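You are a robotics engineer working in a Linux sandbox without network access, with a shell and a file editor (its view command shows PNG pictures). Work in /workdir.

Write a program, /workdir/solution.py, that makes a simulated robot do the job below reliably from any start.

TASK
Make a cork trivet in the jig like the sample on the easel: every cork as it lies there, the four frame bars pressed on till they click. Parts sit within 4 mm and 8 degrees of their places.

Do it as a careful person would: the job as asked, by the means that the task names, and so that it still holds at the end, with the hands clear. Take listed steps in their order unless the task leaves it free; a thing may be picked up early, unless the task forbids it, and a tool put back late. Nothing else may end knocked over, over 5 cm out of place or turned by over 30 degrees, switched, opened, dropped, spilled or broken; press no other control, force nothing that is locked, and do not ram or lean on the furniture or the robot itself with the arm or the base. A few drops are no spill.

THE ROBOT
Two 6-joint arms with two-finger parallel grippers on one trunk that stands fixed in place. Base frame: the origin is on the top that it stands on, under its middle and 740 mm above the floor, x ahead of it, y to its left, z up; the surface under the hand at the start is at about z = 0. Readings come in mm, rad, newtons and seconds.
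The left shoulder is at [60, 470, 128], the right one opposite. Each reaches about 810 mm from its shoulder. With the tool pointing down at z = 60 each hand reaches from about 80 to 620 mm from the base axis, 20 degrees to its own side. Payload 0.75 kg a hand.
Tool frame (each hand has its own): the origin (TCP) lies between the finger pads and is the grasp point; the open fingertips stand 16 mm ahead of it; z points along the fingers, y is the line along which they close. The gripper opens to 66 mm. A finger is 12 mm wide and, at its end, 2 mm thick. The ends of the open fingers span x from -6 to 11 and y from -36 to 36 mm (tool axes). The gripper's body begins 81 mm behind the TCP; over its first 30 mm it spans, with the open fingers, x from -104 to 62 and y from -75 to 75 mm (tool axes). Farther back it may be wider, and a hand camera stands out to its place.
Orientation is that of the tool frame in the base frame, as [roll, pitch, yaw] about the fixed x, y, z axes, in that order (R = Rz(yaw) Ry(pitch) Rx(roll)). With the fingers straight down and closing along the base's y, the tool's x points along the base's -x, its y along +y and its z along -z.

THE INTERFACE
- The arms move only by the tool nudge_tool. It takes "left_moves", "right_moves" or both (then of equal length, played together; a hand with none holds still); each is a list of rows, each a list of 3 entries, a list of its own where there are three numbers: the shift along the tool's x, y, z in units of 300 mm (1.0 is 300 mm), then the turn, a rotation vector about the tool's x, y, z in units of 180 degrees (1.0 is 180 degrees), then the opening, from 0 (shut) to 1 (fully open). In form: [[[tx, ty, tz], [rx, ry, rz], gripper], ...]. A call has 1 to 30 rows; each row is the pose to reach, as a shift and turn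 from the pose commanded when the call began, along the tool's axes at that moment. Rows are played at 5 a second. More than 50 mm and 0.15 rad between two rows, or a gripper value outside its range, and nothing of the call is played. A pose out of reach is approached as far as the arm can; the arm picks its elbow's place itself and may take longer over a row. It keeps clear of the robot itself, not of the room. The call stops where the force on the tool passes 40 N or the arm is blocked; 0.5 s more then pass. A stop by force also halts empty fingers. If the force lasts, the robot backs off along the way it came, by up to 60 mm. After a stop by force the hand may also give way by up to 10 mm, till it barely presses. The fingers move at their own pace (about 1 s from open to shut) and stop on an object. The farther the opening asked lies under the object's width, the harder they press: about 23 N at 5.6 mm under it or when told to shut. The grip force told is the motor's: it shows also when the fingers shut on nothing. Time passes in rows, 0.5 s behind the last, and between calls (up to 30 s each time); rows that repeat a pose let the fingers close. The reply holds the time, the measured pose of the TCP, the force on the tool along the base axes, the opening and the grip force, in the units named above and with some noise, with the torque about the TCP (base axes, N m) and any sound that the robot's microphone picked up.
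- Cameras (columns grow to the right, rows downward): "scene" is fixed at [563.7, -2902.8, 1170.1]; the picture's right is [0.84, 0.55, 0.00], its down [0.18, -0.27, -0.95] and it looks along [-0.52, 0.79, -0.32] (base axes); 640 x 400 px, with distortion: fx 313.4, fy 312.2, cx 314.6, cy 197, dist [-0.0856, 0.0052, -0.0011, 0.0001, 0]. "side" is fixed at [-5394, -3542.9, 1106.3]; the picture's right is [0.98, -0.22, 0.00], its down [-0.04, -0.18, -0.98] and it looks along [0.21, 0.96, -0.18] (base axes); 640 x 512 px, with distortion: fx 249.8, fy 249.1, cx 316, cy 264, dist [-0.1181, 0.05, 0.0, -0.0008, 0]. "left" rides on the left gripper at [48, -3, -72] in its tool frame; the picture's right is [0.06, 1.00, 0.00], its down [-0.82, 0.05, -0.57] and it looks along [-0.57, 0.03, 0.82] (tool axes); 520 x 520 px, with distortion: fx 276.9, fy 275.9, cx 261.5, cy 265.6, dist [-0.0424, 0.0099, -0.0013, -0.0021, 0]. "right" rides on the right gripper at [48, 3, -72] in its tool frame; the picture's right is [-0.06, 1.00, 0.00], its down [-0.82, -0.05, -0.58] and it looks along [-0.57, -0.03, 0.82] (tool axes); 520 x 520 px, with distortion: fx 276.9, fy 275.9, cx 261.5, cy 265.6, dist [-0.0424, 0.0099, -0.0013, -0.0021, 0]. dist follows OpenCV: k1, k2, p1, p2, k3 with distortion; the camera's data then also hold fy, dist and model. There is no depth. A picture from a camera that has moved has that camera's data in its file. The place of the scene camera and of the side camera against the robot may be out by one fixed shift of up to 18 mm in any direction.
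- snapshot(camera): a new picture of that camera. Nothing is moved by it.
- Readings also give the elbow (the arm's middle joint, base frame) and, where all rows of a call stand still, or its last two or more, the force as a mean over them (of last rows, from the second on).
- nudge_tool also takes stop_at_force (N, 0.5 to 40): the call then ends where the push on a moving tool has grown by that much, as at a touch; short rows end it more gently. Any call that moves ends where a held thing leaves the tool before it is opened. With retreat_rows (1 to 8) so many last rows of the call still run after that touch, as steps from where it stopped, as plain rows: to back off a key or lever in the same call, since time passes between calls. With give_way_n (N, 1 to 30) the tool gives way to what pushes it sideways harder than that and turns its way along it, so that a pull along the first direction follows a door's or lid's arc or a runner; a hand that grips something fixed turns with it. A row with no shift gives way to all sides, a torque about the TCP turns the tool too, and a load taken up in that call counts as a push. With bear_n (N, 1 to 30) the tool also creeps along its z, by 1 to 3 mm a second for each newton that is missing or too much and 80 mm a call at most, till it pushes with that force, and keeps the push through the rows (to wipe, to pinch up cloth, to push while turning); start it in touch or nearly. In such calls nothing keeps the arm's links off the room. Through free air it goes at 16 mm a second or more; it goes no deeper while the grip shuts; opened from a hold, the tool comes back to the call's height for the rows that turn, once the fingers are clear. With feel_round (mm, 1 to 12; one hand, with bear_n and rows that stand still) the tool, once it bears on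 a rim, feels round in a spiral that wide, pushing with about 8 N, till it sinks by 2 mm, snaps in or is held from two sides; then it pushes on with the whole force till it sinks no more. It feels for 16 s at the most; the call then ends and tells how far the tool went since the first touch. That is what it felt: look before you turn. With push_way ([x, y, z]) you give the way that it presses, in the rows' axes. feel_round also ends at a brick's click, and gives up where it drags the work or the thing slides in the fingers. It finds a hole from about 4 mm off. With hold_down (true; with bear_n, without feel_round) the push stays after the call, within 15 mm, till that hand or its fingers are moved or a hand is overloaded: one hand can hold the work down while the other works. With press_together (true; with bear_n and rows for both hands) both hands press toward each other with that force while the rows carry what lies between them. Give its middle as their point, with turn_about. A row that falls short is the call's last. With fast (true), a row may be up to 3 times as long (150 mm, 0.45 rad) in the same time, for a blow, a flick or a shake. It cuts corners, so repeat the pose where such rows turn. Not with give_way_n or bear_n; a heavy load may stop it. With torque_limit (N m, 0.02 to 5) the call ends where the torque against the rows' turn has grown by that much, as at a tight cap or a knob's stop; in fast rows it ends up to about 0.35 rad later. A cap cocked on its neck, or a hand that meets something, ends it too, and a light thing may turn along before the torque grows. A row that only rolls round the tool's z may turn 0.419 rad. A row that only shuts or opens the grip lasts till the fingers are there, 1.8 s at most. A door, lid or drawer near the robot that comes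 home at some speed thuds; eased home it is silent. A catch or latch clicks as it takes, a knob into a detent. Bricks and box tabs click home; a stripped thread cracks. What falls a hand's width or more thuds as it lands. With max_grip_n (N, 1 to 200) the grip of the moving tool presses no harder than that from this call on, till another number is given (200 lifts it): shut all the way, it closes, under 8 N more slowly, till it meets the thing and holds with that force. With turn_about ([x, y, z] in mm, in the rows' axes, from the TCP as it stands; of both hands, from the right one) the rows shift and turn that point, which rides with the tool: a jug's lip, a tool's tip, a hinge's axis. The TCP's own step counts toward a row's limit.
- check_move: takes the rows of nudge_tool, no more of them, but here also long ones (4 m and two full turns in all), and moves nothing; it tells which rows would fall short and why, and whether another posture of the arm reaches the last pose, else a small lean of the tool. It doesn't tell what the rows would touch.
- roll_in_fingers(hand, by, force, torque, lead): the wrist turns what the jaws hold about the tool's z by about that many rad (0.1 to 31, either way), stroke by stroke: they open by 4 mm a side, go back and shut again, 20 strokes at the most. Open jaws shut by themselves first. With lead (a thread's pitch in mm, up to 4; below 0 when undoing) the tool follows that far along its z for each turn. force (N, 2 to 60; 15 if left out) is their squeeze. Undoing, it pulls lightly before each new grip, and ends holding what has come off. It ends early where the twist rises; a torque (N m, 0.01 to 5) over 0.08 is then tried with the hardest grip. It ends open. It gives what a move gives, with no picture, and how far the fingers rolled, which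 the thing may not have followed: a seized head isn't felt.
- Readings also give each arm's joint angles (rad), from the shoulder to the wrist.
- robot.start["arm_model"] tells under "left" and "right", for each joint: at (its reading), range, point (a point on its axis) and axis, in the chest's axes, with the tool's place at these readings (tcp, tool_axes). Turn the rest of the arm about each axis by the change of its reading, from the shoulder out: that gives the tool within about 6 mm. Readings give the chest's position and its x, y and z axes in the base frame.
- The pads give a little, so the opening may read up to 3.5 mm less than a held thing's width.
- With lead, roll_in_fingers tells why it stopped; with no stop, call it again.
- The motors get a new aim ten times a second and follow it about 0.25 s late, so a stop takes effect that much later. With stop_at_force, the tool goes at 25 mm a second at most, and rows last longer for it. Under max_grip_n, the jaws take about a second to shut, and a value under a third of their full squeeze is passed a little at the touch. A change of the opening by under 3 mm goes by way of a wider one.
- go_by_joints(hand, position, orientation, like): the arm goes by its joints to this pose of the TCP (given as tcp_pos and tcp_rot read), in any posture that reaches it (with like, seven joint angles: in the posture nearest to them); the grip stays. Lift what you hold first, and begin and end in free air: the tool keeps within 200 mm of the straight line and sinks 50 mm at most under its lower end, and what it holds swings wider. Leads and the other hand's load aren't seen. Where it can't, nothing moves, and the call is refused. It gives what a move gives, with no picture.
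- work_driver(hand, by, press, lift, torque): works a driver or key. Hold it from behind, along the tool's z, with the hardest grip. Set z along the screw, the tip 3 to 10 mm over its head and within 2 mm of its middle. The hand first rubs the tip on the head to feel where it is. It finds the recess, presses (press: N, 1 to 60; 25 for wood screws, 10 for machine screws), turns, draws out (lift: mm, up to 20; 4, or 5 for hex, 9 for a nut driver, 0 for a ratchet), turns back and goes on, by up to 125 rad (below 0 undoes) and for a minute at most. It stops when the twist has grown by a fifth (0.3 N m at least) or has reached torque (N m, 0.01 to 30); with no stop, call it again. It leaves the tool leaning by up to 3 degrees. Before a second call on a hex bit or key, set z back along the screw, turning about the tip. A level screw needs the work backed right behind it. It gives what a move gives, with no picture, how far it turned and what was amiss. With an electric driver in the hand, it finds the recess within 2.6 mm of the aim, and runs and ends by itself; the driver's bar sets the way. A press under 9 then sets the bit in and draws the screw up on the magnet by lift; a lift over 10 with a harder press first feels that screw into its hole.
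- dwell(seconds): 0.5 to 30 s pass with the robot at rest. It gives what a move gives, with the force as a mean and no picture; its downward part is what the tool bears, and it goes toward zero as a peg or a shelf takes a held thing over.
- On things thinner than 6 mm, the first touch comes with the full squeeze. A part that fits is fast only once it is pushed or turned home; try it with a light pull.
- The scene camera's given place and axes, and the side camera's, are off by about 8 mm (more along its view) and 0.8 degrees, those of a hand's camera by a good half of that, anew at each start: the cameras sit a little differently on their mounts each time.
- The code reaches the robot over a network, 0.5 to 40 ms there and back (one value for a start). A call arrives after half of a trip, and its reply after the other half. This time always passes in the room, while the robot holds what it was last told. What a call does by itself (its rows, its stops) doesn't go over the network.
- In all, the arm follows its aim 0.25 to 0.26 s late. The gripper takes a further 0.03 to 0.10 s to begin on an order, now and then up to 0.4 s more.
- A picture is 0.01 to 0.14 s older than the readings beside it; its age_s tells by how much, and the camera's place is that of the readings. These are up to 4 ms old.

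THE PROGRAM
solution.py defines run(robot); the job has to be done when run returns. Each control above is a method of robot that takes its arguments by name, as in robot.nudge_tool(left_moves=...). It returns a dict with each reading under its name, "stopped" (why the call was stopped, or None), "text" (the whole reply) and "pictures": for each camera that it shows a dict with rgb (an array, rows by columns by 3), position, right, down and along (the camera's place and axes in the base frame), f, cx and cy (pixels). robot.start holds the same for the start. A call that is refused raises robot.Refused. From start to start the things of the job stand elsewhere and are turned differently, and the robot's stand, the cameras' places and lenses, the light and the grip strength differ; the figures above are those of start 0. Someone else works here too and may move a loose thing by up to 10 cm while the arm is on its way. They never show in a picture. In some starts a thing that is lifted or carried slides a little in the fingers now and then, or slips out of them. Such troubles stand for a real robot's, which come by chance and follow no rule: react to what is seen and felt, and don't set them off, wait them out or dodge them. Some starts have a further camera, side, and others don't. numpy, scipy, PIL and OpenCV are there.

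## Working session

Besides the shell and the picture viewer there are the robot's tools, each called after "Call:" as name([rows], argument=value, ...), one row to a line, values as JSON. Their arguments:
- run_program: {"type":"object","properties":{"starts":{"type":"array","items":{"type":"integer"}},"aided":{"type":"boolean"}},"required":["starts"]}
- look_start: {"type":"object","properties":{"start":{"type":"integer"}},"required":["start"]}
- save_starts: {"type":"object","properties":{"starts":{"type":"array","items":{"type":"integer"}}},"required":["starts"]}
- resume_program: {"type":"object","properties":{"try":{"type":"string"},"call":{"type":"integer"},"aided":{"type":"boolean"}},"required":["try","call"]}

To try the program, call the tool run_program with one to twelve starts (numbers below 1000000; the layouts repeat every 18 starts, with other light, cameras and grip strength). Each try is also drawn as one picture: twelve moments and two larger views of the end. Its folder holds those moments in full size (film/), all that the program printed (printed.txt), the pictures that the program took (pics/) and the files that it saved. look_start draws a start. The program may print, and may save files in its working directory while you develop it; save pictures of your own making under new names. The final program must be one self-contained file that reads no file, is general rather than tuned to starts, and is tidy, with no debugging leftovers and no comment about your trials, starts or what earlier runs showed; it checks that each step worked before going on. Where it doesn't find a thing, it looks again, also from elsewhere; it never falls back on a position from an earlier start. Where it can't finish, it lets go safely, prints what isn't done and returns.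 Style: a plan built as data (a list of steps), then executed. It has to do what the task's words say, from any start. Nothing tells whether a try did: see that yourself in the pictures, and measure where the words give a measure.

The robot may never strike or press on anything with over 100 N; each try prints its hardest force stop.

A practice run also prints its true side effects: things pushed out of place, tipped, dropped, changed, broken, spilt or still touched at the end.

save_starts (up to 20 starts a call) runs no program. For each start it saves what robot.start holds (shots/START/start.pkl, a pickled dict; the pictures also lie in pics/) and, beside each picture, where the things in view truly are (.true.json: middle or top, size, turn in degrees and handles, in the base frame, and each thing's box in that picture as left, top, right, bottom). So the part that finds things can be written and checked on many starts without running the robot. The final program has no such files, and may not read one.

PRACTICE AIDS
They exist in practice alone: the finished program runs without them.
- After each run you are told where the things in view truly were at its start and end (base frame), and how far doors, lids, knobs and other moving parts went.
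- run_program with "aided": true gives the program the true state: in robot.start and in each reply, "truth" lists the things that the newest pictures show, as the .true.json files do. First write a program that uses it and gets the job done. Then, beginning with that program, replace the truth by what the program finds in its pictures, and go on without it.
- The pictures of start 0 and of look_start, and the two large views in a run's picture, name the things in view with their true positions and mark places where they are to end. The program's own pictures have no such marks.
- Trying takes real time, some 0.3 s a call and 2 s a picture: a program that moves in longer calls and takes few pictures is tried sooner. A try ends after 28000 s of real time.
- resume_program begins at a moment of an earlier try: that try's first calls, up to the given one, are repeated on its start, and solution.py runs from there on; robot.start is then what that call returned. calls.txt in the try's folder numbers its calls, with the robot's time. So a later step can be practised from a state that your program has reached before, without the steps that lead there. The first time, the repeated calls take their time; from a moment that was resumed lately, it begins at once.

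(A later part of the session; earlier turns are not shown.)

```bash
cd /workdir; cat src/p3_pictures.py src/p4_board.py
```

```text
# ---------------------------------------------------------------------------- pictures

TABLE_COLOUR = np.array([0.635, 1.0, 0.935])


def finger_corners(opening):
    """For each finger, two corners of its tip and the edges that run up from them (tool frame)."""
    return [(*apply(TIPS, [[5, s * (0.505 * opening + 1.9), 0], [-5, s * 0.505 * opening, 0]]),
             np.array([0.2, s * 0.43, -1]), np.array([-0.36, s * 0.1, -1])) for s in (-1, 1)]


class Picture:
    """A picture from a hand camera, with the true pose of that camera."""

    def __init__(self, arm):
        data = arm.robot.snapshot(camera=arm.side)["pictures"][arm.side]
        self.arm, self.opening = arm, arm.opening
        self.rgb = cv2.GaussianBlur(data["rgb"].astype(np.float32), (0, 0), 0.5)
        self.balance()
        self.focal = np.array([data["f"], data.get("fy", data["f"])])
        self.middle = np.array([data["cx"], data["cy"]])
        self.distortion = np.array(data.get("dist", np.zeros(5)), float)
        read = shift(*data["position"])
        axes = np.array([data["right"], data["down"], data["along"]]).T
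        read[:3, :3] = Rotation.from_matrix(axes).as_matrix()
        self.q = arm.backward(read @ inverse(CAMERA_MOUNT[arm.side]))
        self.measured_pose = None

    def balance(self):
        """Evens out the camera's colour cast and notes its exposure, both by the table's colour."""
        pixels = self.rgb[::6, ::6].reshape(-1, 3)
        red, green, blue = pixels.T
        table = pixels[(green > 1.25 * red) & (blue > 0.8 * green) & (green > 70)]
        if len(table) > 800:
            self.arm.table_colours.append(np.median(table, axis=0))
        seen = np.array(self.arm.table_colours or [150 * TABLE_COLOUR])
        self.rgb *= TABLE_COLOUR / np.median(seen / seen[:, 1:2], axis=0)
        self.brightness = seen[-1, 1]

    @cached_property
    def colours(self):
        """Where each colour shows, and where the picture shows anything but the black robot."""
        red, green, blue = np.moveaxis(self.rgb + 1, -1, 0)
        g, b = green / red, blue / green
        paleness = g + 0.1 * np.log(green / self.brightness)
        robot = (self.rgb.max(-1) < 95) & (np.ptp(self.rgb, axis=-1) < 6 + 0.15 * green)
        masks = dict(
            table=(g > 1.2) & (b > 0.78), wall=(g > 1.1) & (b < 0.78), warm=g < 1.1,
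            red=(g < 0.62) & (b > 0.92), brown=(g > 0.45) & (paleness < 0.65) & (b > 0.48) & (b < 0.9),
            pale=(paleness > 0.65) & (g < 1.12) & (b > 0.47) & (b < 0.74 + 0.004 * np.maximum(green - 215, 0)),
            gold=(g > 0.55) & (g < 1.08) & (b < 0.47),
            white=(g > 0.85) & (g < 1.1) & (b > 0.8) & (green > 110))
        colours = {name: (mask & ~robot).astype(np.float32) for name, mask in masks.items()}
        colours["cork"] = colours["pale"] + colours["red"]
        robot = np.maximum(cv2.erode(robot.astype(np.float32), np.ones((5, 5))), self.fingers())
        colours["seen"] = 1 - cv2.dilate(robot, np.ones((9, 9)))
        return colours

    def fingers(self):
        """A mask of the two wedges that the fingers take up."""
        mask = np.zeros(self.rgb.shape[:2], np.float32)
        for near, far, outer, inner in finger_corners(self.opening):
            a, b, c, d = self.pixels(apply(inverse(self.arm.mount()), [near + 30 * outer, near, far, far + 30 * inner]))
            corners = [b + 900 * unit(a - b), b, c, c + 900 * unit(d - c)]
            cv2.fillConvexPoly(mask, np.array(corners, np.int32), 1)
        return mask

    @property
    def pose(self):
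        return self.arm.camera_at(self.q) if self.measured_pose is None else self.measured_pose

    def pixels(self, points):
        """Where points of the camera's frame show; far outside if they are not before it."""
        depth = np.maximum(points[..., 2], 1e-3)
        x, y = points[..., 0] / depth, points[..., 1] / depth
        k1, k2, p1, p2, k3 = self.distortion
        r2 = np.minimum(x * x + y * y, 3.0)
        scale = 1 + r2 * (k1 + r2 * (k2 + r2 * k3))
        bent = np.stack([x * scale + 2 * p1 * x * y + p2 * (r2 + 2 * x * x),
                         y * scale + 2 * p2 * x * y + p1 * (r2 + 2 * y * y)], -1)
        return np.where(r2[..., None] < 3.0, bent * self.focal + self.middle, -1000.0)

    def project(self, points):
        return self.pixels(apply(inverse(self.pose), points))

    def on_level(self, pixels, z):
        """The points at height z that these pixels show."""
        matrix = np.array([[self.focal[0], 0, self.middle[0]], [0, self.focal[1], self.middle[1]], [0, 0, 1]])
        flat = cv2.undistortPoints(np.reshape(pixels, (-1, 1, 2)).astype(float), matrix, self.distortion)
        pose = self.pose
        rays = np.c_[flat[:, 0], np.ones(len(flat))] @ pose[:3, :3].T
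        return pose[:3, 3] + rays * ((z - pose[2, 3]) / np.minimum(rays[:, 2], -1e-3))[:, None]


def sample(image, pixels, outside=0.0):
    """The image's values at an array of pixels of any shape."""
    flat = np.reshape(pixels, (-1, 2)).astype(np.float32)
    padded = np.resize(flat, (len(flat) // 1024 + 1, 1024, 2))
    values = cv2.remap(image, padded, None, cv2.INTER_LINEAR, borderValue=(outside,) * 4)
    return values.reshape((-1,) + image.shape[2:])[:len(flat)].reshape(pixels.shape[:-1] + image.shape[2:])


def edge(start, end, outward, kind=0, spacing=3.0):
    """Rows of point, tangent, outward direction and kind along a straight edge."""
    start, end = np.array(start, float), np.array(end, float)
    count = max(2, int(norm(end - start) / spacing))
    points = start + (np.arange(count)[:, None] + 0.5) / count * (end - start)
    return np.c_[points, np.tile(np.r_[unit(end - start), outward, kind], (count, 1))]


def moved_edges(pose, edges):
    rotation = pose[:3, :3].T
    return np.c_[apply(pose, edges[:, :3]), edges[:, 3:6] @ rotation, edges[:, 6:9] @ rotation, edges[:, 9]]


@dataclass
class Fit:
    """The pose of a thing in a camera's frame, and how well the picture bears it out."""
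    pose: np.ndarray
    information: np.ndarray
    kinds: np.ndarray
    matched: np.ndarray
    visible: np.ndarray

    def count(self, *kinds):
        return int(self.matched[np.isin(self.kinds, kinds)].sum())


def find_edges(picture, edges, judge, radius):
    """Searches across each model edge (camera frame) for the step in colour that judge likes.

    judge(inside, outside, step, kinds) gives the strength of the step and where it may count.
    """
    points = edges[:, :3]
    centre = picture.pixels(points)
    along = unit(picture.pixels(points + 0.1 * edges[:, 3:6]) - centre)
    across = np.c_[-along[:, 1], along[:, 0]]
    across *= np.sign(np.sum((picture.pixels(points + 0.1 * edges[:, 6:9]) - centre) * across, 1))[:, None]
    offsets = np.arange(-radius - 3.5, radius + 3.6, 0.5)
    profile = sample(picture.rgb, centre[:, None] + across[:, None] * offsets[:, None], np.nan)
    inside, outside = profile[:, 1:-11] + 1, profile[:, 11:-1] + 1
    strength, allowed = judge(inside, outside, profile[:, 8:-4] - profile[:, 4:-8], edges[:, 9:])
    strength = np.nan_to_num(strength)
    before, here, after = strength[:, :-2], strength[:, 1:-1], strength[:, 2:]
    offsets = offsets[7:-7]
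    score = here * allowed[:, 1:-1] * (here >= before) * (here >= after) * (1 - 0.5 * (offsets / radius) ** 2)
    best = np.arange(len(edges)), score.argmax(1)
    fraction = (before - after)[best] / np.minimum((before - 2 * here + after)[best], -1e-6)
    found = centre + across * (offsets[best[1]] + 0.25 * np.clip(fraction, -1, 1))[:, None]
    visible = np.isfinite(profile[:, len(profile[0]) // 2, 0])
    return found, across, (score[best] > 0) & visible, visible


def fit_edges(picture, guess, outline, judge, doubt, radii):
    """Moves a thing from its guessed pose (camera frame) until its outline lies on the picture's.

    outline(eye) gives the edges as seen from a point of the thing's frame; doubt is how far off
    the guess may be, along and about the thing's axes.
    """
    move = np.zeros(6)
    for radius in radii:
        pose = guess @ from_twist(move)
        edges = outline(inverse(pose)[:3, 3])
        found, across, usable, visible = find_edges(picture, moved_edges(pose, edges), judge, radius)

        def misses(v):
            shown = picture.pixels(apply(guess @ from_twist(v), edges[:, :3]))
            return np.sum((shown - found) * across, 1) * usable

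        steps = np.diag([1e-2] * 3 + [1e-4] * 3)
        slopes = np.array([(misses(move + s) - misses(move)) / s.sum() for s in steps]).T
        for scale in max(radius / 6, 0.4) * np.array([2, 1.4, 1, 1, 1]):
            miss = misses(move)
            weight = 1 / (scale ** 2 + miss ** 2) / 4
            information = slopes.T @ (slopes * weight[:, None])
            prior = 1 / np.square(doubt)
            move = move - np.linalg.solve(information + np.diag(prior), slopes.T @ (weight * miss) + prior * move)
    matched = usable & (np.abs(misses(move)) < 1.0)
    return Fit(guess @ from_twist(move), information, edges[:, 9], matched, visible)


# ---------------------------------------------------------------------------- board and fingers

BOARD_HALF, BOARD_TOP, JIG_HALF, JIG_TOP, JIG_END, PEG_TOP = 78.0, 8.0, 94.4, 6.0, 49.1, 23.0
QUARTERS = [turn(z=k * np.pi / 2) for k in range(4)]


def board_outline():
    """The board's rim (kinds 0 to 3, by side) and the rims of the jig's corners (kind 4)."""
    edges = []
    for side, quarter in enumerate(QUARTERS):
        parts = [edge((BOARD_HALF, -76, BOARD_TOP), (BOARD_HALF, 76, BOARD_TOP), (1, 0, 0), side)]
        for s in (-1, 1):
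            parts += [edge((JIG_HALF, s * 50, JIG_TOP), (JIG_HALF, s * 93.5, JIG_TOP), (1, 0, 0), 4),
                      edge((81, s * JIG_END, JIG_TOP), (93.5, s * JIG_END, JIG_TOP), (0, -s, 0), 4)]
        edges.append(moved_edges(quarter, np.vstack(parts)))
    return np.vstack(edges)


BOARD_OUTLINE = board_outline()


def judge_board(inside, outside, step, kinds):
    red, green, blue = np.moveaxis(inside, -1, 0)
    wood = (blue < 0.95 * red) & (green > 0.72 * red) & (green < 1.08 * red) & (outside[..., 2] > 0.7 * outside[..., 0])
    steel = (blue > 0.72 * red) & (green < 1.3 * red) & (outside[..., 1] / outside[..., 0] > 1.2 * green / red)
    strength = -step[..., 0] / red
    return strength, np.where(kinds < 4, wood, steel) & (outside[..., 1] > 0.25 * green) & (strength > 0.1)


def finger_outline(opening):
    """Three edges of each finger as its own camera sees them, in the tool frame."""
    edges = []
    for s, (near, far, outer, inner) in zip((-1, 1), finger_corners(opening)):
        edges += [edge(near + 2 * outer, near + 26 * outer, (1, 0, 0.5), 0, 1.5),
                  edge(far + 2 * inner, far + 30 * inner, (0, -s, 0), 1, 1.5),
                  edge(far + [1, 0, 0], far + [9, 0, 0], (0, -s, 0), 2, 0.7)]
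    return np.vstack(edges)


def judge_finger(inside, outside, step, kinds):
    strength = step.max(-1) / (inside.max(-1) + 15)
    return strength, (inside.max(-1) < 75) & (strength > 0.5)


def fit_fingers(picture):
    """The tool frame in the camera's frame, from the outline of the open fingers."""
    edges, mount = finger_outline(picture.opening), picture.arm.mount()
    dark = cv2.GaussianBlur((picture.rgb.max(-1) < 55).astype(np.float32), (0, 0), 1.5)
    steps = np.arange(-12, 12.1, 1.5)
    shifts = grid(steps, steps, steps).reshape(-1, 1, 3)
    contrast = 0
    for s in (-1, 1):
        points = edges[::3, :3] + s * 1.5 * unit(edges[::3, 6:9]) + shifts
        contrast = contrast - s * sample(dark, picture.pixels(apply(inverse(mount), points))).mean(1)
    guess = inverse(mount) @ shift(*shifts[contrast.argmax(), 0])
    return fit_edges(picture, guess, lambda eye: edges, judge_finger, [3] * 3 + [0.01] * 3, (5, 3, 2))


def search_board(picture, centre, reach):
    """The board's rough pose: a wooden square with the bare table all round it."""
    red, green, blue = np.moveaxis(picture.rgb, -1, 0)
    wood = (red > blue + 15) & (green > 0.75 * red) & (green < 1.08 * red) & (green > 70)
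    table = (green > 1.3 * red) & (green > 50)
    steps = np.arange(-reach - 110, reach + 110.1, 3.0)
    top_view = sample(wood.astype(np.float32) - table,
                      picture.project(grid(centre[0] + steps, centre[1] + steps, [BOARD_TOP])[:, :, 0]))
    best = -np.inf, None
    for yaw in np.radians(np.arange(-45, 45, 5)):
        local = np.abs(apply(turn(z=-yaw), grid(*[np.arange(-36, 37) * 3.0] * 2, [0])[:, :, 0])[..., :2])
        inner, rim = local.max(-1) < BOARD_HALF, (local.max(-1) < 96) & (local.min(-1) < JIG_END)
        pattern = np.where(inner, 1 / inner.sum(), -1.0 * rim / (rim & ~inner).sum()).astype(np.float32)
        score = cv2.matchTemplate(top_view, pattern, cv2.TM_CCORR)
        i, j = np.unravel_index(score.argmax(), score.shape)
        if score[i, j] > best[0]:
            best = score[i, j], planar(centre[0] + steps[i + 36], centre[1] + steps[j + 36], yaw)
    return best


def whitener(information, extra):
    """Scales a pose's miss to standard deviations, with this much doubt added to the fit's."""
    spread = np.linalg.inv(information + np.diag([1e-4] * 3 + [1.0] * 3)) + np.diag(np.square(extra))
    return np.linalg.cholesky(np.linalg.inv(spread)).T


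class Calibration:
    """Estimates the board's pose and both arms' errors from all sightings so far."""

    def __init__(self, arms):
        self.arms, self.board = arms, None
        self.board_sightings, self.finger_sightings = [], []
        self.covered_sides = set()

    def sightings_by(self, arm):
        return sum(seen[0] is arm for seen in self.board_sightings)

    def see_fingers(self, picture):
        fit = fit_fingers(picture)
        good = fit.count(0) >= 20 and fit.count(1) >= 24 and fit.count(2) >= 12
        if good:
            weights = whitener(fit.information, [0.1] * 3 + [0.002] * 3)
            self.finger_sightings.append((picture.arm, fit.pose, weights))
        return good

    def see_board(self, picture):
        """Measures the picture's pose against the board; tells whether that worked."""
        edges = BOARD_OUTLINE[~np.isin(BOARD_OUTLINE[:, 9], list(self.covered_sides))]
        known = self.sightings_by(picture.arm)
        if known >= 4:
            guess, doubt, radii, needed = self.board, [2, 2, 2, 0.01, 0.01, 0.01], (6, 3, 2), 30
        else:
            centre, reach = ((300, 0), 250) if self.board is None else (self.board[:2, 3], 90)
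            score, guess = search_board(picture, centre, reach)
            if score < 0.9:
                return False
            if self.board is not None:
                guess = guess @ turn(z=np.pi / 2 * np.round(wrap(yaw_of(self.board) - yaw_of(guess)) / (np.pi / 2)))
            doubt, radii, needed = [15, 15, 25, 0.1, 0.1, 0.1], (12, 8, 5, 3, 2), 130
        fit = fit_edges(picture, inverse(picture.pose) @ guess, lambda eye: edges, judge_board, doubt, radii)
        if fit.matched.sum() < needed:
            return False
        if self.board is None:
            self.board = guess
        weights = whitener(fit.information, [0.25] * 3 + [0.002] * 3)
        self.board_sightings.append((picture.arm, picture.q, fit.pose, weights))
        self.update(picture.arm if known >= 4 else None)
        picture.measured_pose = self.board @ inverse(fit.pose)
        return True

    def update(self, only=None):
        """Refits one arm's errors, or both arms' and the board's pose."""
        arms = [only] if only else self.arms
        size = len(ERROR_SIZE)

        def unpack(v):
            errors = {arm: v[k * size:(k + 1) * size] * ERROR_SIZE for k, arm in enumerate(arms)}
            return errors, self.board if only else planar(v[-3] * 10, v[-2] * 10, v[-1] / 20)

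        def misses(v):
            errors, board = unpack(v)
            rows = [v[:size * len(arms)]]
            for arm, q, seen, weights in self.board_sightings:
                if arm in errors:
                    rows.append(weights @ to_twist(inverse(arm.camera_at(q, errors[arm]) @ seen) @ board))
            for arm, seen, weights in self.finger_sightings:
                if arm in errors:
                    rows.append(weights @ to_twist(inverse(arm.mount(errors[arm]) @ seen)))
            return np.concatenate(rows)

        start = np.concatenate([arm.errors / ERROR_SIZE for arm in arms])
        if not only:
            start = np.r_[start, self.board[:2, 3] / 10, yaw_of(self.board) * 20]
        errors, self.board = unpack(least_squares(misses, start, loss="soft_l1", f_scale=3, max_nfev=12).x)
        for arm in arms:
            arm.errors = errors[arm]
```

```bash
cd /workdir; cat src/p5_room.py src/p6_search.py
```

```text
# ---------------------------------------------------------------------------- getting about

def box_points(xs, ys, zs):
    return grid(xs, ys, zs).reshape(-1, 3)


# Points on the hand's hull, in the fingertips' frame: fingers, rail, camera, bracket and wrist.
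HAND_POINTS = np.vstack([
    box_points([0], [-36, 0, 36], [0]), box_points([-18, 12], [-52, 52], [-40]),
    box_points([-38, 10, 59], [-78, -39, 0, 39, 78], [-76, -127]), box_points([75], [-24, 24], [-92, -127]),
    box_points([-121, -80], [-32, 32], [-97, -161]), box_points([-48, 42], [-45, 45], [-170, -215])])
UPPER_ARM_POINTS = np.vstack([box_points([-12], [-14, 14], [310]), box_points([45, 75], [-42, 42], [300])])
SAMPLE_HEIGHT, SAMPLE_LEAN = 85.0, np.radians(55)
CRUISE_HEIGHT = 50.0                    # over everything that lies on the table
HIGH = 260.0                            # over the easel, too


def hand_pose(point, yaw=0.0, tilt=0.0):
    return shift(*point) @ turn(z=yaw) @ DOWN @ turn(y=tilt)


def leaning(arm, pose, lean, pivot=None):
    """The pose with the wrist leant towards the shoulder, about the fingertips or another point."""
    pivot = pose[:3, 3] if pivot is None else pivot
    x, y = unit(pivot[:2] - arm.shoulder[:2])
    return shift(*pivot) @ turn(lean * y, -lean * x) @ shift(*-pivot) @ pose


def raised(pose, height):
    return shift(z=height) @ pose


class Room:
    """What the hands must keep off: the easel, the walls and the robot itself."""

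    def __init__(self, arms):
        self.arms = arms
        self.easel = None               # its pose on the table, under the sample's middle
        # Walls, by direction and distance. Until seen, they may stand right beside the arms.
        self.walls = [((0, arm.outward), abs(arm.shoulder[1]) + 100) for arm in arms]

    def clearance(self, points):
        x, y, z = points.T
        gaps = [np.hypot(x, y) - 55]
        for arm in self.arms:
            radius = norm(points[:, :2] - arm.shoulder[:2])
            gaps += [np.maximum(radius - 100, z - 20), np.maximum(radius - 60, z - 170)]
        gaps += [distance - points[:, :2] @ way for way, distance in self.walls]
        if self.easel is not None:
            x, y, z = apply(inverse(self.easel), points).T
            face = (z - SAMPLE_HEIGHT) * np.cos(SAMPLE_LEAN) - x * np.sin(SAMPLE_LEAN) - 34
            gaps.append(np.max([face, -72 - x, x - 99, np.abs(y) - 96, z - 197], axis=0))
        return np.min(gaps)

    @staticmethod
    def hull(arm, q):
        """Points on the outside of the arm and its hand."""
        true = q + arm.joint_error(q, arm.errors)
        upper_arm = shift(*arm.shoulder) @ turn(z=true[0]) @ turn(y=true[1])
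        return np.vstack([apply(upper_arm, UPPER_ARM_POINTS), apply(arm.pose_at(q), HAND_POINTS)])

    def room_at(self, arm, pose, margin=0.0):
        """The arm's clearance with its hand at this pose; below zero where it cannot get there."""
        q = arm.joints_for(pose)
        if np.any(q < JOINT_LOW + margin) or np.any(q > JOINT_HIGH - margin):
            return -100.0
        return self.clearance(self.hull(arm, q))

    def path_clearance(self, arm, path):
        """How near the arm and its load come to anything, the things on the table included."""
        points = [self.hull(arm, q) for q in path]
        if arm.load is not None:
            points += [apply(arm.pose_at(q), arm.load.corners()) for q in path]
        points = np.vstack(points)
        return min(self.clearance(points), 2 * (points[:, 2].min() - CRUISE_HEIGHT) + 25)

    def route(self, arm, goal):
        """The lowest and most direct way to a pose that keeps clear."""
        start, end = arm.q, arm.joints_for(goal)
        wanted = min(25, self.path_clearance(arm, [start]) - 2, self.path_clearance(arm, [end]) - 2)
        best = -np.inf, None
        for rise, reach in [(0, 600), (25, 600), (0, 480), (25, 400), (70, 520), (70, 400), (130, 480),
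                            (130, 330), (200, 480), (200, 330)]:
            stops = [start] + [arm.drawn_in(q, reach, rise) for q in (start, end) if reach < 600 or rise] + [end]
            path = [q for a, b in zip(stops, stops[1:]) if norm(a - b) > 1e-3 for q in arm.sweep(a, b)] or [end]
            clearance = self.path_clearance(arm, path)
            if clearance >= wanted:
                return path
            best = max(best, (clearance, path), key=lambda option: option[0])
        if best[0] < min(wanted, 5):
            raise Trouble(f"the {arm.side} arm finds no free way")
        return best[1]

    def travel(self, arm, goal):
        path = self.route(arm, goal)
        stopped = arm.follow(path + path[-1:])
        if stopped:
            raise Trouble(f"the {arm.side} arm was stopped: {stopped}")

    def viewpoint(self, arm, point, distance, yaws, tilt=0.0):
        """A pose within reach from which the point shows above the fingertips."""
        point = np.asarray(point, float)
        for lean in (0, 0.12, -0.12, 0.24, -0.24, 0.36, 0.48, 0.6, 0.72):
            for yaw in yaws:
                pose = hand_pose(point, yaw, tilt) @ shift(0.14 * distance - 32, 0, -distance)
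                pose = leaning(arm, pose, lean, point)
                if self.room_at(arm, pose, 0.04) > 25:
                    return pose
        return None


# ---------------------------------------------------------------------------- finding things

CORK_RADIUS, CORK_HALF = 12.0, 22.0
GOLD_RADIUS, GOLD_HEIGHT = 13.0, 27.0
BAR_HALF = {"long": 78.0, "short": 59.5}
BAR_WIDTH, BAR_HEIGHT = 18.0, 16.0
# The corks' places on the board, quarter by quarter from the outer to the inner groove.
# A cork's axis is the y of its frame, and here it points out to the frame bar.
GROOVES = [quarter @ shift(across, 37, 20) for quarter in QUARTERS for across in (47.6, 22.8, -1.9)]


HALF_SIZE = {"pale": (12, 22, 12), "red": (12, 22, 12), "gold": (13, 13, 13.5), "long": (78, 9, 8), "short": (59.5, 9, 8)}
REST_HEIGHT = {"pale": 18.0, "red": 18.0, "gold": 13.5, "long": 8.0, "short": 8.0}


@dataclass(eq=False)
class Part:
    """A cork or a frame bar. The fingers close along the y of its frame."""
    kind: str
    pose: np.ndarray

    @property
    def place(self):
        return self.pose[:3, 3]

    def corners(self):
        return apply(self.pose, box_points(*[[-half, half] for half in HALF_SIZE[self.kind]]))

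    def overlaps(self, other):
        return any(np.all(np.abs(apply(inverse(a.pose), b.place)[:2]) < np.add(HALF_SIZE[a.kind][:2], 7))
                   for a, b in ((self, other), (other, self)))


class TopView:
    """The colours that some pictures show on level planes over a part of the table."""

    def __init__(self, pictures, low, high, step, hidden=None):
        self.pictures, self.step = pictures, step
        self.places = grid(np.arange(low[0], high[0], step), np.arange(low[1], high[1], step), [0])[:, :, 0]
        self.pixels, self.maps, self.seen = {}, {}, []
        for picture in pictures:
            seen = picture.colours["seen"].copy()
            if hidden is not None:
                cover(seen, picture, hidden)
            self.seen.append(seen / picture.pose[2, 3] ** 2)

    def map(self, colour, heights):
        """How surely each place has this colour at all of these heights."""
        if (colour, heights) not in self.maps:
            total, weights = 0, 1e-30
            for k, picture in enumerate(self.pictures):
                for z in heights:
                    if (k, z) not in self.pixels:
                        self.pixels[k, z] = picture.project(self.places + [0, 0, z])
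                value = np.min([sample(picture.colours[colour], self.pixels[k, z]) for z in heights], axis=0)
                weight = np.min([sample(self.seen[k], self.pixels[k, z]) for z in heights], axis=0)
                weight = weight * (picture.pose[2, 3] / norm(self.places - picture.pose[:3, 3])) ** 4
                total, weights = total + value * weight, weights + weight
            self.maps[colour, heights] = (total / weights).astype(np.float32)
        return self.maps[colour, heights]

    def score(self, pattern, yaw):
        """How well a pattern of (weight, colour, heights, points) fits at each place."""
        score = 0
        for weight, colour, heights, points in pattern:
            cells = np.round(apply(turn(z=yaw), points)[:, :2] / self.step).astype(int)
            half = np.abs(cells).max()
            kernel = np.zeros((2 * half + 1,) * 2, np.float32)
            np.add.at(kernel, tuple((cells + half).T), weight / len(cells))
            score = score + cv2.filter2D(self.map(colour, heights), -1, kernel, borderType=cv2.BORDER_CONSTANT)
        return score

    def search(self, pattern, yaws, least):
        """The score and pose of each place where the pattern fits best locally, the best first."""
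        scores = np.array([cv2.GaussianBlur(self.score(pattern, yaw), (0, 0), 0.8) for yaw in yaws])
        best = scores.max(0)
        peaks = np.argwhere((best > least) & (best >= cv2.dilate(best, np.ones((7, 7)))))
        found = [(best[i, j], planar(*self.places[i, j, :2], yaws[scores[:, i, j].argmax()])) for i, j in peaks]
        return sorted(found, key=lambda hit: -hit[0])


def cover(mask, picture, corners):
    """Blanks out what a convex thing with these corners hides in a picture."""
    pairs = np.array(list(itertools.combinations(corners, 2)))
    pixels = picture.project(pairs[:, :1] + np.linspace(0, 1, 12)[:, None] * (pairs[:, 1:] - pairs[:, :1]))
    pixels = pixels[pixels[..., 0] > -999]
    if len(pixels) > 2:
        cv2.fillConvexPoly(mask, cv2.convexHull(pixels.astype(np.int32)), 0)


def strips(xs, ys):
    """Points filling a rectangle and its mirror images."""
    points = box_points(np.arange(xs[0], xs[1] + 0.1), np.arange(ys[0], ys[1] + 0.1), [0])
    return np.vstack([points * [sx, sy, 1] for sx in (-1, 1) for sy in (-1, 1)])


def ring(inner, outer):
    points = strips((0, outer), (0, outer))
    return points[(norm(points) >= inner) & (norm(points) <= outer)]


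def cork_pattern(colour):
    return [(1, colour, (14, 24), strips((0, 9), (0, 19))),
            (-0.5, colour, (14, 24), strips((14, 20), (0, 19))), (-0.5, colour, (14, 24), strips((0, 9), (25, 31)))]


def bar_pattern(half):
    return [(0.4, "brown", (2, 14), strips((0, half - 16), (0, 6))),
            (0.3, "brown", (2, 14), strips((half - 16, half - 4), (0, 6))), (0.3, "table", (8,), strips((0, half), (15, 22))),
            (-0.5, "brown", (2, 14), strips((0, half), (13, 20))),
            (-0.5, "brown", (2, 14), strips((half + 3, half + 15), (0, 6)))]


def sample_frame(easel):
    return easel @ shift(z=SAMPLE_HEIGHT) @ turn(y=-SAMPLE_LEAN)


def easel_pattern():
    """Level strips of the label, the sample's frame bars and its corks."""
    pattern = []
    for weight, colour, up, out, across in [
            (0.15, "white", 95, 0, (0, 85)), (0.15, "white", 127, 0, (0, 85)), (0.1, "brown", 69, 24, (0, 75)),
            (0.1, "brown", -69, 24, (0, 75)), (0.1, "cork", 30, 30, (0, 55)), (0.1, "cork", -30, 30, (0, 55)),
            (0.15, "brown", 30, 24, (64, 74)), (0.15, "brown", -30, 24, (64, 74)),
            (-0.3, "white", 111, 0, (98, 115)), (-0.2, "white", 82, 0, (0, 85))]:
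        x, _, z = apply(sample_frame(np.eye(4)), [up, 0, out])
        pattern.append((weight, colour, (round(z),), strips((0, 1), across) + [x, 0, 0]))
    return pattern


PATTERNS = {
    "pale": cork_pattern("pale"), "red": cork_pattern("red"),
    "long": bar_pattern(BAR_HALF["long"]), "short": bar_pattern(BAR_HALF["short"]),
    "gold": [(0.6, "warm", (4, 24), ring(0, 10)), (0.6, "gold", (25,), ring(0, 10)), (-0.9, "warm", (4, 24), ring(16, 24))]}
EASEL_CORNERS = np.vstack([box_points([-78, 102], [-100, 100], [0]), box_points([-78], [-100, 100], [45]),
                           box_points([10], [-100, 100], [180]), box_points([75, 102], [-100, 100], [202])])


def find_easel(pictures, low, high):
    rough = TopView(pictures, low, high, 6).search(easel_pattern(), np.radians(np.arange(-60, 61, 6)), 0.45)
    if not rough:
        return None
    middle, yaw = rough[0][1][:2, 3], yaw_of(rough[0][1])
    fine = TopView(pictures, middle - 150, middle + 150, 2).search(easel_pattern(), yaw + np.radians(np.arange(-8, 9)), 0.5)
    return fine[0][1] if fine else None


def read_sample(pictures, easel):
    """The colour of the cork in each groove of the sample, or None where that is not plain."""
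    votes = np.zeros((len(GROOVES), 3))
    for picture in pictures:
        frame = sample_frame(easel)
        if unit(picture.pose[:3, 3] - frame[:3, 3]) @ frame[:3, 2] > 0.7:
            pixels = picture.project([apply(frame @ groove, box_points([-4, 0, 4], [-10, -5, 0, 5, 10], [10]))
                                      for groove in GROOVES])
            votes += np.transpose([sample(picture.colours[name], pixels).mean(1) for name in ("pale", "red", "seen")])
    return [None if max(pale, red) < max(0.5, 0.5 * seen) else "pale" if pale > red else "red" for pale, red, seen in votes]


def find_table(pictures, middle, hidden):
    """How far the table goes ahead and to each side, and which of these edges have a wall."""
    view = TopView(pictures, middle - [300, 850], middle + [650, 850], 6, hidden)
    edges, walls = [], []
    for way in np.array([(1, 0), (0, 1), (0, -1)]):
        out, along = view.places[..., :2] @ way, (view.places[..., :2] - middle) @ way[::-1]
        band, axis = np.abs(along) < (450 if way[0] else 220), int(way[0] != 0)
        table, wall, seen = ((view.map(name, (0,)) * band).sum(axis) for name in ("table", "wall", "seen"))
        out = out.mean(axis)
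        table_end = out[table > np.maximum(0.3 * seen, 8)].max()
        beyond = (out > table_end + 10) & (out < table_end + 80)
        edges.append((way, table_end))
        if wall[beyond].sum() >= 0.7 * seen[beyond].sum():
            walls.append(edges[-1])
    return edges, walls


def find_parts(view, kinds, least=0.5):
    """The parts of these kinds in a top view, each as its score and itself, the best first."""
    found = []
    for kind in kinds:
        yaws = [0.0] if kind == "gold" else np.radians(np.arange(0, 180, 6))
        found += [(score, Part(kind, raised(pose, REST_HEIGHT[kind])))
                  for score, pose in view.search(PATTERNS[kind], yaws, least)]
    kept = []
    for score, part in sorted(found, key=lambda hit: -hit[0]):
        if not any(part.overlaps(other) for _, other in kept):
            kept.append((score, part))
    return kept
```

```bash
cd /workdir; cat src/p7_closeups.py src/p8_plans.py src/p9_job.py
```

```text
# ---------------------------------------------------------------------------- measuring parts

def arc(centre, first, second, radius, span, outward, kind, count):
    """Edge rows along a circle's arc round its first axis; outward None means away from the centre."""
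    angles = np.linspace(-span, span, count)[:, None]
    radial = np.cos(angles) * first + np.sin(angles) * second
    tangent = np.cos(angles) * second - np.sin(angles) * first
    return np.c_[centre + radius * radial, tangent, radial if outward is None else np.tile(outward, (count, 1)),
                 np.full(count, kind)]


def cylinder_sides(eye, axis, radius, half, spacing):
    """The two lines (kinds 0 and 1) that bound a cylinder as the eye sees it, and the way to the eye."""
    axis = np.array(axis, float)
    flat = eye - (eye @ axis) * axis
    towards, cosine = unit(flat), min(radius / norm(flat), 0.9)
    sideways = np.cross(axis, towards)
    normals = [cosine * towards + s * np.sqrt(1 - cosine ** 2) * sideways for s in (-1, 1)]
    lines = [edge(radius * n - half * axis, radius * n + half * axis, n, kind, spacing) for kind, n in enumerate(normals)]
    return lines, towards, sideways


def cork_outline(eye):
    """A lying cork's sides (kinds 0 and 1) and the upper rims of its ends (2 and 3)."""
    lines, towards, sideways = cylinder_sides(eye, (0, 1, 0), CORK_RADIUS, CORK_HALF - 2, 1.5)
    return np.vstack(lines + [arc([0, s * CORK_HALF, 0], towards, sideways, CORK_RADIUS - 0.5, 1.0, (0, s, 0), kind, 14)
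                              for kind, s in ((2, -1), (3, 1))])


def gold_outline(eye):
    """The upright cork's sides (kinds 0 and 1), its foot (2) and the far rim of its top (3)."""
    lines, towards, sideways = cylinder_sides(eye, (0, 0, 1), GOLD_RADIUS, 10, 2.0)
    return np.vstack(lines + [arc([0, 0, -GOLD_HEIGHT / 2], towards, sideways, GOLD_RADIUS, 1.1, None, 2, 18),
                              arc([0, 0, GOLD_HEIGHT / 2 - 2], -towards, sideways, GOLD_RADIUS, 1.4, None, 3, 22)])


def bar_outline(kind, eye):
    """A bar's silhouette along its sides (kinds 0 and 1) and across its ends (2 and 3)."""
    x, y, z = HALF_SIZE[kind]
    edges = []
    for k, s in enumerate((-1, 1)):
        side, end = (-z if s * eye[1] > y else z), (-z if s * eye[0] > x else z)
        edges += [edge((2 - x, s * y, side), (x - 2, s * y, side), (0, s, 0), k, 2.0),
                  edge((s * x, 1.5 - y, end), (s * x, y - 1.5, end), (s, 0, 0), 2 + k, 1.0)]
    return np.vstack(edges)


def judge_on_table(inside, outside, step, kinds):
    """Warm wood or cork inside, and the table's blue-green outside."""
    strength = (step[..., 1] + step[..., 2] - 2 * step[..., 0]) / outside[..., 1]
    return strength, (inside[..., 1] < 1.1 * inside[..., 0]) & (outside[..., 1] > 1.1 * outside[..., 0]) & (strength > 0.1)


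def judge_pale(inside, outside, step, kinds):
    strength = -step[..., 0] / inside[..., 0]
    return strength, (inside[..., 1] > 0.6 * inside[..., 0]) & (inside[..., 2] < 0.9 * inside[..., 1]) & (strength > 0.1)


def judge_red(inside, outside, step, kinds):
    def redness(colour):
        return (colour[..., 0] + colour[..., 2] - 2 * colour[..., 1]) / (colour.sum(-1) + 20)

    middle = (inside + outside) / 2
    strength = redness(middle - step / 2) - redness(middle + step / 2)
    return strength, (inside[..., 2] > 0.9 * inside[..., 1]) & (inside[..., 1] < 0.7 * inside[..., 0]) & (strength > 0.03)


def outline_of(kind):
    return cork_outline if kind in CORKS else gold_outline if kind == "gold" else partial(bar_outline, kind)


def measure_lying(picture, part):
    """The part's exact pose from a close picture, or None if its outline is not there."""
    judge = {"pale": judge_pale, "red": judge_red}.get(part.kind, judge_on_table)
    doubt = [3, 3, 2.5 if part.kind in CORKS else 0.7, 1e-3, 1e-3, 1e-3 if part.kind == "gold" else 0.1]
    fit = fit_edges(picture, inverse(picture.pose) @ part.pose, outline_of(part.kind), judge, doubt, (7, 4, 2))
    NOTE("lying", kind=part.kind, guess=part.pose, fit=fit.pose, errors=picture.arm.errors.copy())  # dev
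    LOG("  lying", part.kind, [fit.count(k) for k in range(4)], to_twist(inverse(part.pose) @ picture.pose @ fit.pose))  # dev
    return Part(part.kind, picture.pose @ fit.pose)


# ---------------------------------------------------------------------------- choosing grips

CORKS, BARS = ("pale", "red"), ("long", "short")
HOVER = 48.0
TILTS = (0, 0.15, -0.15, 0.3, -0.3, 0.45, -0.45, 0.6, -0.6)
HALF_TURNS = (np.eye(4), turn(z=np.pi))
# A bar is held near its top and off its middle, where a cork's round side leaves room for a finger.
BAR_GRIP = shift(-30, 0, 2.5)
BAR_PLACES = [quarter @ shift(69, 0, 16) @ turn(z=-np.pi / 2) for quarter in QUARTERS]
GOLD_PLACE = planar(0, 0, np.pi / 4, BOARD_TOP + GOLD_HEIGHT / 2)


@dataclass
class Move:
    """How one arm takes a part to a goal: the hand's pose on the part, and the part's goal."""
    cost: float
    arm: Arm
    part: Part
    grip: np.ndarray
    goal: np.ndarray
    final: bool


def alike(kind, pose, turns):
    """The poses in which a part looks the same as in this one."""
    rolls = TILTS if kind in CORKS else (0,)
    return [pose @ spin @ turn(y=roll) for spin in turns for roll in rolls]


def ways_to_lie(kind, pose):
    return alike(kind, pose, [turn(z=k * np.pi / 8) for k in range(16)] if kind == "gold" else HALF_TURNS)


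def ways_to_sit(kind, pose):
    return alike(kind, pose, QUARTERS if kind == "gold" else HALF_TURNS if kind in CORKS else HALF_TURNS[:1])


def grips(kind, final):
    """The fingertips' poses in a part's frame."""
    if kind in CORKS:
        return [DOWN @ shift(z=3)]
    places = [shift(z=4)] if kind == "gold" else [BAR_GRIP] if final else [shift(x) for x in (0, -35, 35)]
    return [place @ DOWN @ turn(y=tilt) for place in places for tilt in TILTS]


class Planner:
    """Finds the arm and the grip for a move, and a spot to stop at where one move will not do."""

    def __init__(self, room):
        self.room = room

    def effort(self, arm, pose):
        """How awkward it is to come down on this pose of the hand; infinite where it cannot be done."""
        room = self.room.room_at(arm, pose, 0.02)
        if room > 6:
            room = min(room, self.room.room_at(arm, raised(pose, HOVER), 0.02))
        if room <= 6:
            return np.inf
        q = arm.joints_for(pose)
        return 4 * (1 + pose[2, 2]) + max(0, 1 - room / 25) + 1.5 * max(0, 1 - q[2]) + 0.03 * abs(q[5])

    def easiest(self, arm, poses, grip):
        efforts = [self.effort(arm, pose @ grip) for pose in poses]
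        return min(efforts), poses[int(np.argmin(efforts))]

    def direct(self, part, goal, final, arms=None):
        """The best single move, or None."""
        goals = ways_to_sit(part.kind, goal) if final else alike(part.kind, goal, HALF_TURNS)
        moves = []
        for arm in arms or self.room.arms:
            for grip in grips(part.kind, final):
                to_put, sitting = self.easiest(arm, goals, grip)
                if np.isfinite(to_put):
                    to_take, lying = self.easiest(arm, ways_to_lie(part.kind, part.pose), grip)
                    moves.append(Move(to_take + to_put, arm, part, inverse(part.pose) @ lying @ grip, sitting, final))
        return min((move for move in moves if np.isfinite(move.cost)), key=lambda move: move.cost, default=None)

    def fetch(self, part, spot, arms):
        """A move to a spot on the table, with the hand leaning sideways if the part is far out."""
        move = self.direct(part, spot, False, arms)
        for lean, arm, lying in itertools.product((0.12, -0.12, 0.24, -0.24, 0.36, 0.48), arms, HALF_TURNS):
            if move is not None:
                break
            grip = grips(part.kind, False)[0]
            hand = leaning(arm, part.pose @ lying @ grip, lean)
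            to_put, sitting = self.easiest(arm, alike(part.kind, spot, HALF_TURNS), grip)
            cost = self.effort(arm, hand) + to_put
            if np.isfinite(cost):
                move = Move(cost, arm, part, inverse(part.pose) @ hand, sitting, False)
        return move

    def first_move(self, part, goal, spots):
        """The move that takes a part to its goal or, failing that, to a spot from which it can get there."""
        move = self.direct(part, goal, True)
        if move is not None and move.cost < 2.0:
            return move
        takers = [arm for arm in self.room.arms if norm(arm.shoulder[:2] - part.place[:2]) < 690]
        putters = [arm for arm in self.room.arms
                   if any(np.isfinite(self.easiest(arm, ways_to_sit(part.kind, goal), grip)[0])
                          for grip in grips(part.kind, True))]

        def awkwardness(spot):
            reach = [min(abs(norm(arm.shoulder[:2] - spot[:2, 3]) - 420) for arm in arms) for arms in (takers, putters)]
            return 3 * max(reach) + norm(spot[:2, 3] - part.place[:2]) + norm(spot[:2, 3] - goal[:2, 3])

        options = [] if move is None else [(move.cost - 1.0, move)]
        for spot in sorted(spots, key=awkwardness)[:150] if takers and putters else []:
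            if min(self.effort(arm, spot @ half @ DOWN) for arm in putters for half in HALF_TURNS) < 1:
                onward = self.direct(Part(part.kind, spot), goal, True, putters)
                first = onward and self.fetch(part, spot, takers)
                if first:
                    options.append((first.cost + onward.cost, first))
                if len(options) >= 5:
                    break
        return min(options, key=lambda option: option[0], default=(0, None))[1]


# ---------------------------------------------------------------------------- the job

@dataclass
class Step:
    """A part of this kind is to sit at this pose on the board."""
    name: str
    kind: str
    place: np.ndarray


def make_plan(colours):
    """Corks first, the inner ones last so that the fingers have room, then the cap and the frame."""
    corners = ("far left", "near left", "near right", "far right")
    sides = ("far", "left", "near", "right")
    plan = [Step(f"the {('outer', 'middle', 'inner')[row]} cork of the {corners[k]} quarter",
                 colours[3 * k + row], GROOVES[3 * k + row]) for row in (1, 0, 2) for k in range(4)]
    plan.append(Step("the gold-capped cork", "gold", GOLD_PLACE))
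    return plan + [Step(f"the {sides[k]} frame bar", BARS[k % 2], BAR_PLACES[k]) for k in (1, 3, 0, 2)]


class Job:
    def __init__(self, robot):
        self.arms = [Arm(robot, side) for side in ("left", "right")]
        self.calibration = Calibration(self.arms)
        self.room = Room(self.arms)
        self.planner = Planner(self.room)
        self.active = None
        self.table = None               # the table's least and greatest x and y
        self.overview = None
        self.loose = []                 # the parts last seen lying about

    @property
    def board(self):
        return self.calibration.board

    # ------------------------------------------------------------------------ moving and looking

    def park(self, arm):
        self.room.travel(arm, hand_pose((330, arm.outward * 400, 280)))

    def travel(self, arm, pose):
        if self.active not in (None, arm):
            self.park(self.active)
        self.active = arm
        self.room.travel(arm, pose)

    def look_from(self, arm, pose):
        """A picture from this pose, or None if the arm cannot get there."""
        if pose is None or self.room.room_at(arm, pose) < 10:
            return None
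        self.travel(arm, pose)
        return Picture(arm)

    def overhead_pictures(self, arm, x=290, y=240):
        poses = [hand_pose((x, arm.outward * y, 490), 0, tilt) @ shift(z=215) for tilt in (0.5, 0.05, -0.4)]
        return [picture for picture in (self.look_from(arm, pose) for pose in poses) if picture]

    def get_ready(self):
        """Calibrates both arms, maps the table and reads the sample."""
        for arm in self.arms:
            arm.slide(raised(arm.pose, max(0, 280 - arm.pose[2, 3])), 30)
            arm.get_in_step()
            self.park(arm)
        pictures = []
        for arm in self.arms:
            side = arm.outward
            pictures += self.overhead_pictures(arm)
            self.calibration.see_fingers(pictures[-2])
            pictures.append(self.look_from(arm, hand_pose((270, side * 70, 270))))
            self.calibration.see_fingers(pictures[-1])
            self.calibration.see_board(pictures[-1])
            for yaw, tilt in ((-1.5, 0), (-0.7, -0.2), (0.9, 0.1)):
                pictures.append(self.look_from(arm, self.room.viewpoint(arm, self.board[:3, 3], 278, [side * yaw], tilt)))
                self.calibration.see_board(pictures[-1])
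        self.room.easel = find_easel(pictures, (150, -500), (850, 500))
        edges, self.room.walls = find_table(pictures, self.board[:2, 3], self.hidden)
        self.table = (-80, 20 - edges[2][1]), (edges[0][1], edges[1][1])
        for arm in self.arms[::-1]:
            for yaw in (-0.2, -1.5):
                picture = self.look_from(arm, self.room.viewpoint(arm, self.board[:3, 3], 105, [arm.outward * yaw], 0.1))
                self.calibration.see_board(picture)
        self.calibration.update()
        self.room.easel = find_easel(pictures, (150, -500), (850, 500))
        self.take_stock(pictures)
        return read_sample(pictures, self.room.easel)

    @property
    def hidden(self):
        return apply(self.room.easel, EASEL_CORNERS)

    def off_board(self, part):
        return np.abs(apply(inverse(self.board), part.place)[:2]).max() > BOARD_HALF + 10

    def take_stock(self, pictures):
        self.overview = TopView(pictures, *self.table, 3, self.hidden)
        self.loose = [part for _, part in find_parts(self.overview, PATTERNS) if self.off_board(part)]
        LOG("stock", [(p.kind[0], *p.place[:2].round().astype(int).tolist()) for p in self.loose])  # dev

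    def free_spots(self, kind):
        """Poses on the table with room for such a part and the fingers."""
        view = self.overview
        room = cv2.distanceTransform((view.map("table", (0,)) > 0.6).astype(np.uint8), cv2.DIST_L2, 3) * view.step
        x, y, z = HALF_SIZE[kind]
        outline = box_points(np.linspace(-x, x, 5), [-y, y], [0])
        spots = [planar(*place, z) for place in box_points(range(60, 520, 24), range(-400, 401, 24), np.arange(4) * np.pi / 4)]
        cells = (np.array([apply(spot, outline) for spot in spots]) - view.places[0, 0])[..., 1::-1] / view.step
        return [spot for spot, gap in zip(spots, sample(room, cells).min(1)) if gap > 24]

    # ------------------------------------------------------------------------ taking and putting

    def settle(self, arm, goal, tolerance):
        """Nudges the hand until it rests this near to a pose; tells whether it does."""
        for attempt in range(7):
            miss = arm.pose[:3, 3] - goal[:3, 3]
            LOG("    settle", attempt, miss, np.degrees(wrap(yaw_of(arm.pose) - yaw_of(goal))))  # dev
            if norm(miss * [1, 1, 0.4]) < tolerance:
                return True
            arm.follow(arm.line(goal, 3.0) + [arm.joints_for(goal)])
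        return False

    def sight(self, arm, part):
        """Looks where a part should lie; returns the nearest one of its kind, or None."""
        picture = Picture(arm)
        view = TopView([picture], part.place[:2] - 150, part.place[:2] + 150, 2, self.hidden)
        kinds = BARS if part.kind in BARS else [part.kind]
        seen = [p for _, p in find_parts(view, kinds, 0.4) if p.kind == part.kind and self.off_board(p)]
        if not seen:
            return None
        nearest = min(seen, key=lambda p: norm(p.place - part.place))
        spin = wrap(yaw_of(nearest.pose) - yaw_of(part.pose), np.pi) * (part.kind != "gold")
        LOG("  sight", nearest.place - part.place, np.degrees(spin))  # dev
        return measure_lying(picture, Part(part.kind, planar(*nearest.place[:2], yaw_of(part.pose) + spin, part.place[2])))

    def take(self, move):
        arm, part = move.arm, move.part
        width = 2 * HALF_SIZE[part.kind][1]
        arm.grip = 1.0
        self.travel(arm, raised(part.pose @ move.grip, HOVER))
        seen = self.sight(arm, part)
        hand = seen.pose @ move.grip
        arm.grip = (width + 12) / FULL_OPENING
        arm.slide(raised(hand, 22), 12)
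        self.settle(arm, raised(hand, 22), 1.0)
        arm.slide(hand, 5)
        self.settle(arm, hand, 1.2)
        arm.set_opening(0)
        LOG("  gripped", arm.opening, arm.reading[arm.side + "_finger_force"], arm.pose[:3, 3] - hand[:3, 3])  # dev
        self.loose.remove(part)
        held = inverse(move.grip) if move.final or part.kind in CORKS else inverse(grips(part.kind, False)[0])
        arm.load = Part(part.kind, inverse(move.grip))
        arm.slide(raised(hand, HOVER), 10)
        Picture(arm); NOTE("held", kind=part.kind, guess=arm.load.pose, errors=arm.errors.copy())  # dev

    def put(self, move):
        arm = move.arm
        kind = arm.load.kind
        hand = move.goal @ inverse(arm.load.pose)
        self.travel(arm, raised(hand, HOVER))
        picture = Picture(arm)
        before = picture.pose
        ok = self.calibration.see_board(picture)
        NOTE("over", kind=kind, guess=arm.load.pose, errors=arm.errors.copy(), board=self.board)  # dev
        LOG("  board", ok, picture.pose[:3, 3] - before[:3, 3], "opening", arm.opening)  # dev
        if kind in CORKS and move.final:
            hand = shift(*1.0 * unit(move.goal[:3, 1] * (move.goal[:3, 1] @ (move.goal - self.board)[:3, 3]))) @ hand
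        arm.slide(raised(hand, 18), 10)
        self.settle(arm, raised(hand, 18), 0.6)
        Picture(arm); NOTE("low", kind=kind, guess=arm.load.pose, errors=arm.errors.copy(), board=self.board)  # dev
        arm.slide(raised(hand, 0.5 if kind != "gold" else 4), 4)
        LOG("  down", arm.pose[:3, 3] - hand[:3, 3])  # dev
        arm.set_opening(2 * HALF_SIZE[kind][1] + 5)
        LOG("  let go", arm.opening, arm.pose[:3, 3] - hand[:3, 3])  # dev
        arm.load = None
        arm.slide(raised(hand, 20), 5)
        arm.grip = 1.0
        arm.slide(raised(hand, HOVER), 10)
        arm.set_opening(FULL_OPENING)
        Picture(arm); NOTE("placed", kind=kind, guess=move.goal, errors=arm.errors.copy(), board=self.board)  # dev
        if not move.final:
            self.loose.append(Part(kind, planar(*move.goal[:2, 3], yaw_of(move.goal), HALF_SIZE[kind][2])))

    def carry_out(self, step):
        goal = self.board @ step.place
        while True:
            parts = sorted((p for p in self.loose if p.kind == step.kind), key=lambda p: norm(p.place - goal[:3, 3]))
            move = self.planner.first_move(parts[0], goal, self.free_spots(step.kind))
            LOG(step.name, step.kind, move.arm.side, move.cost, move.final, move.part.place)  # dev
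            self.take(move)
            self.put(move)
            if move.final:
                return
```

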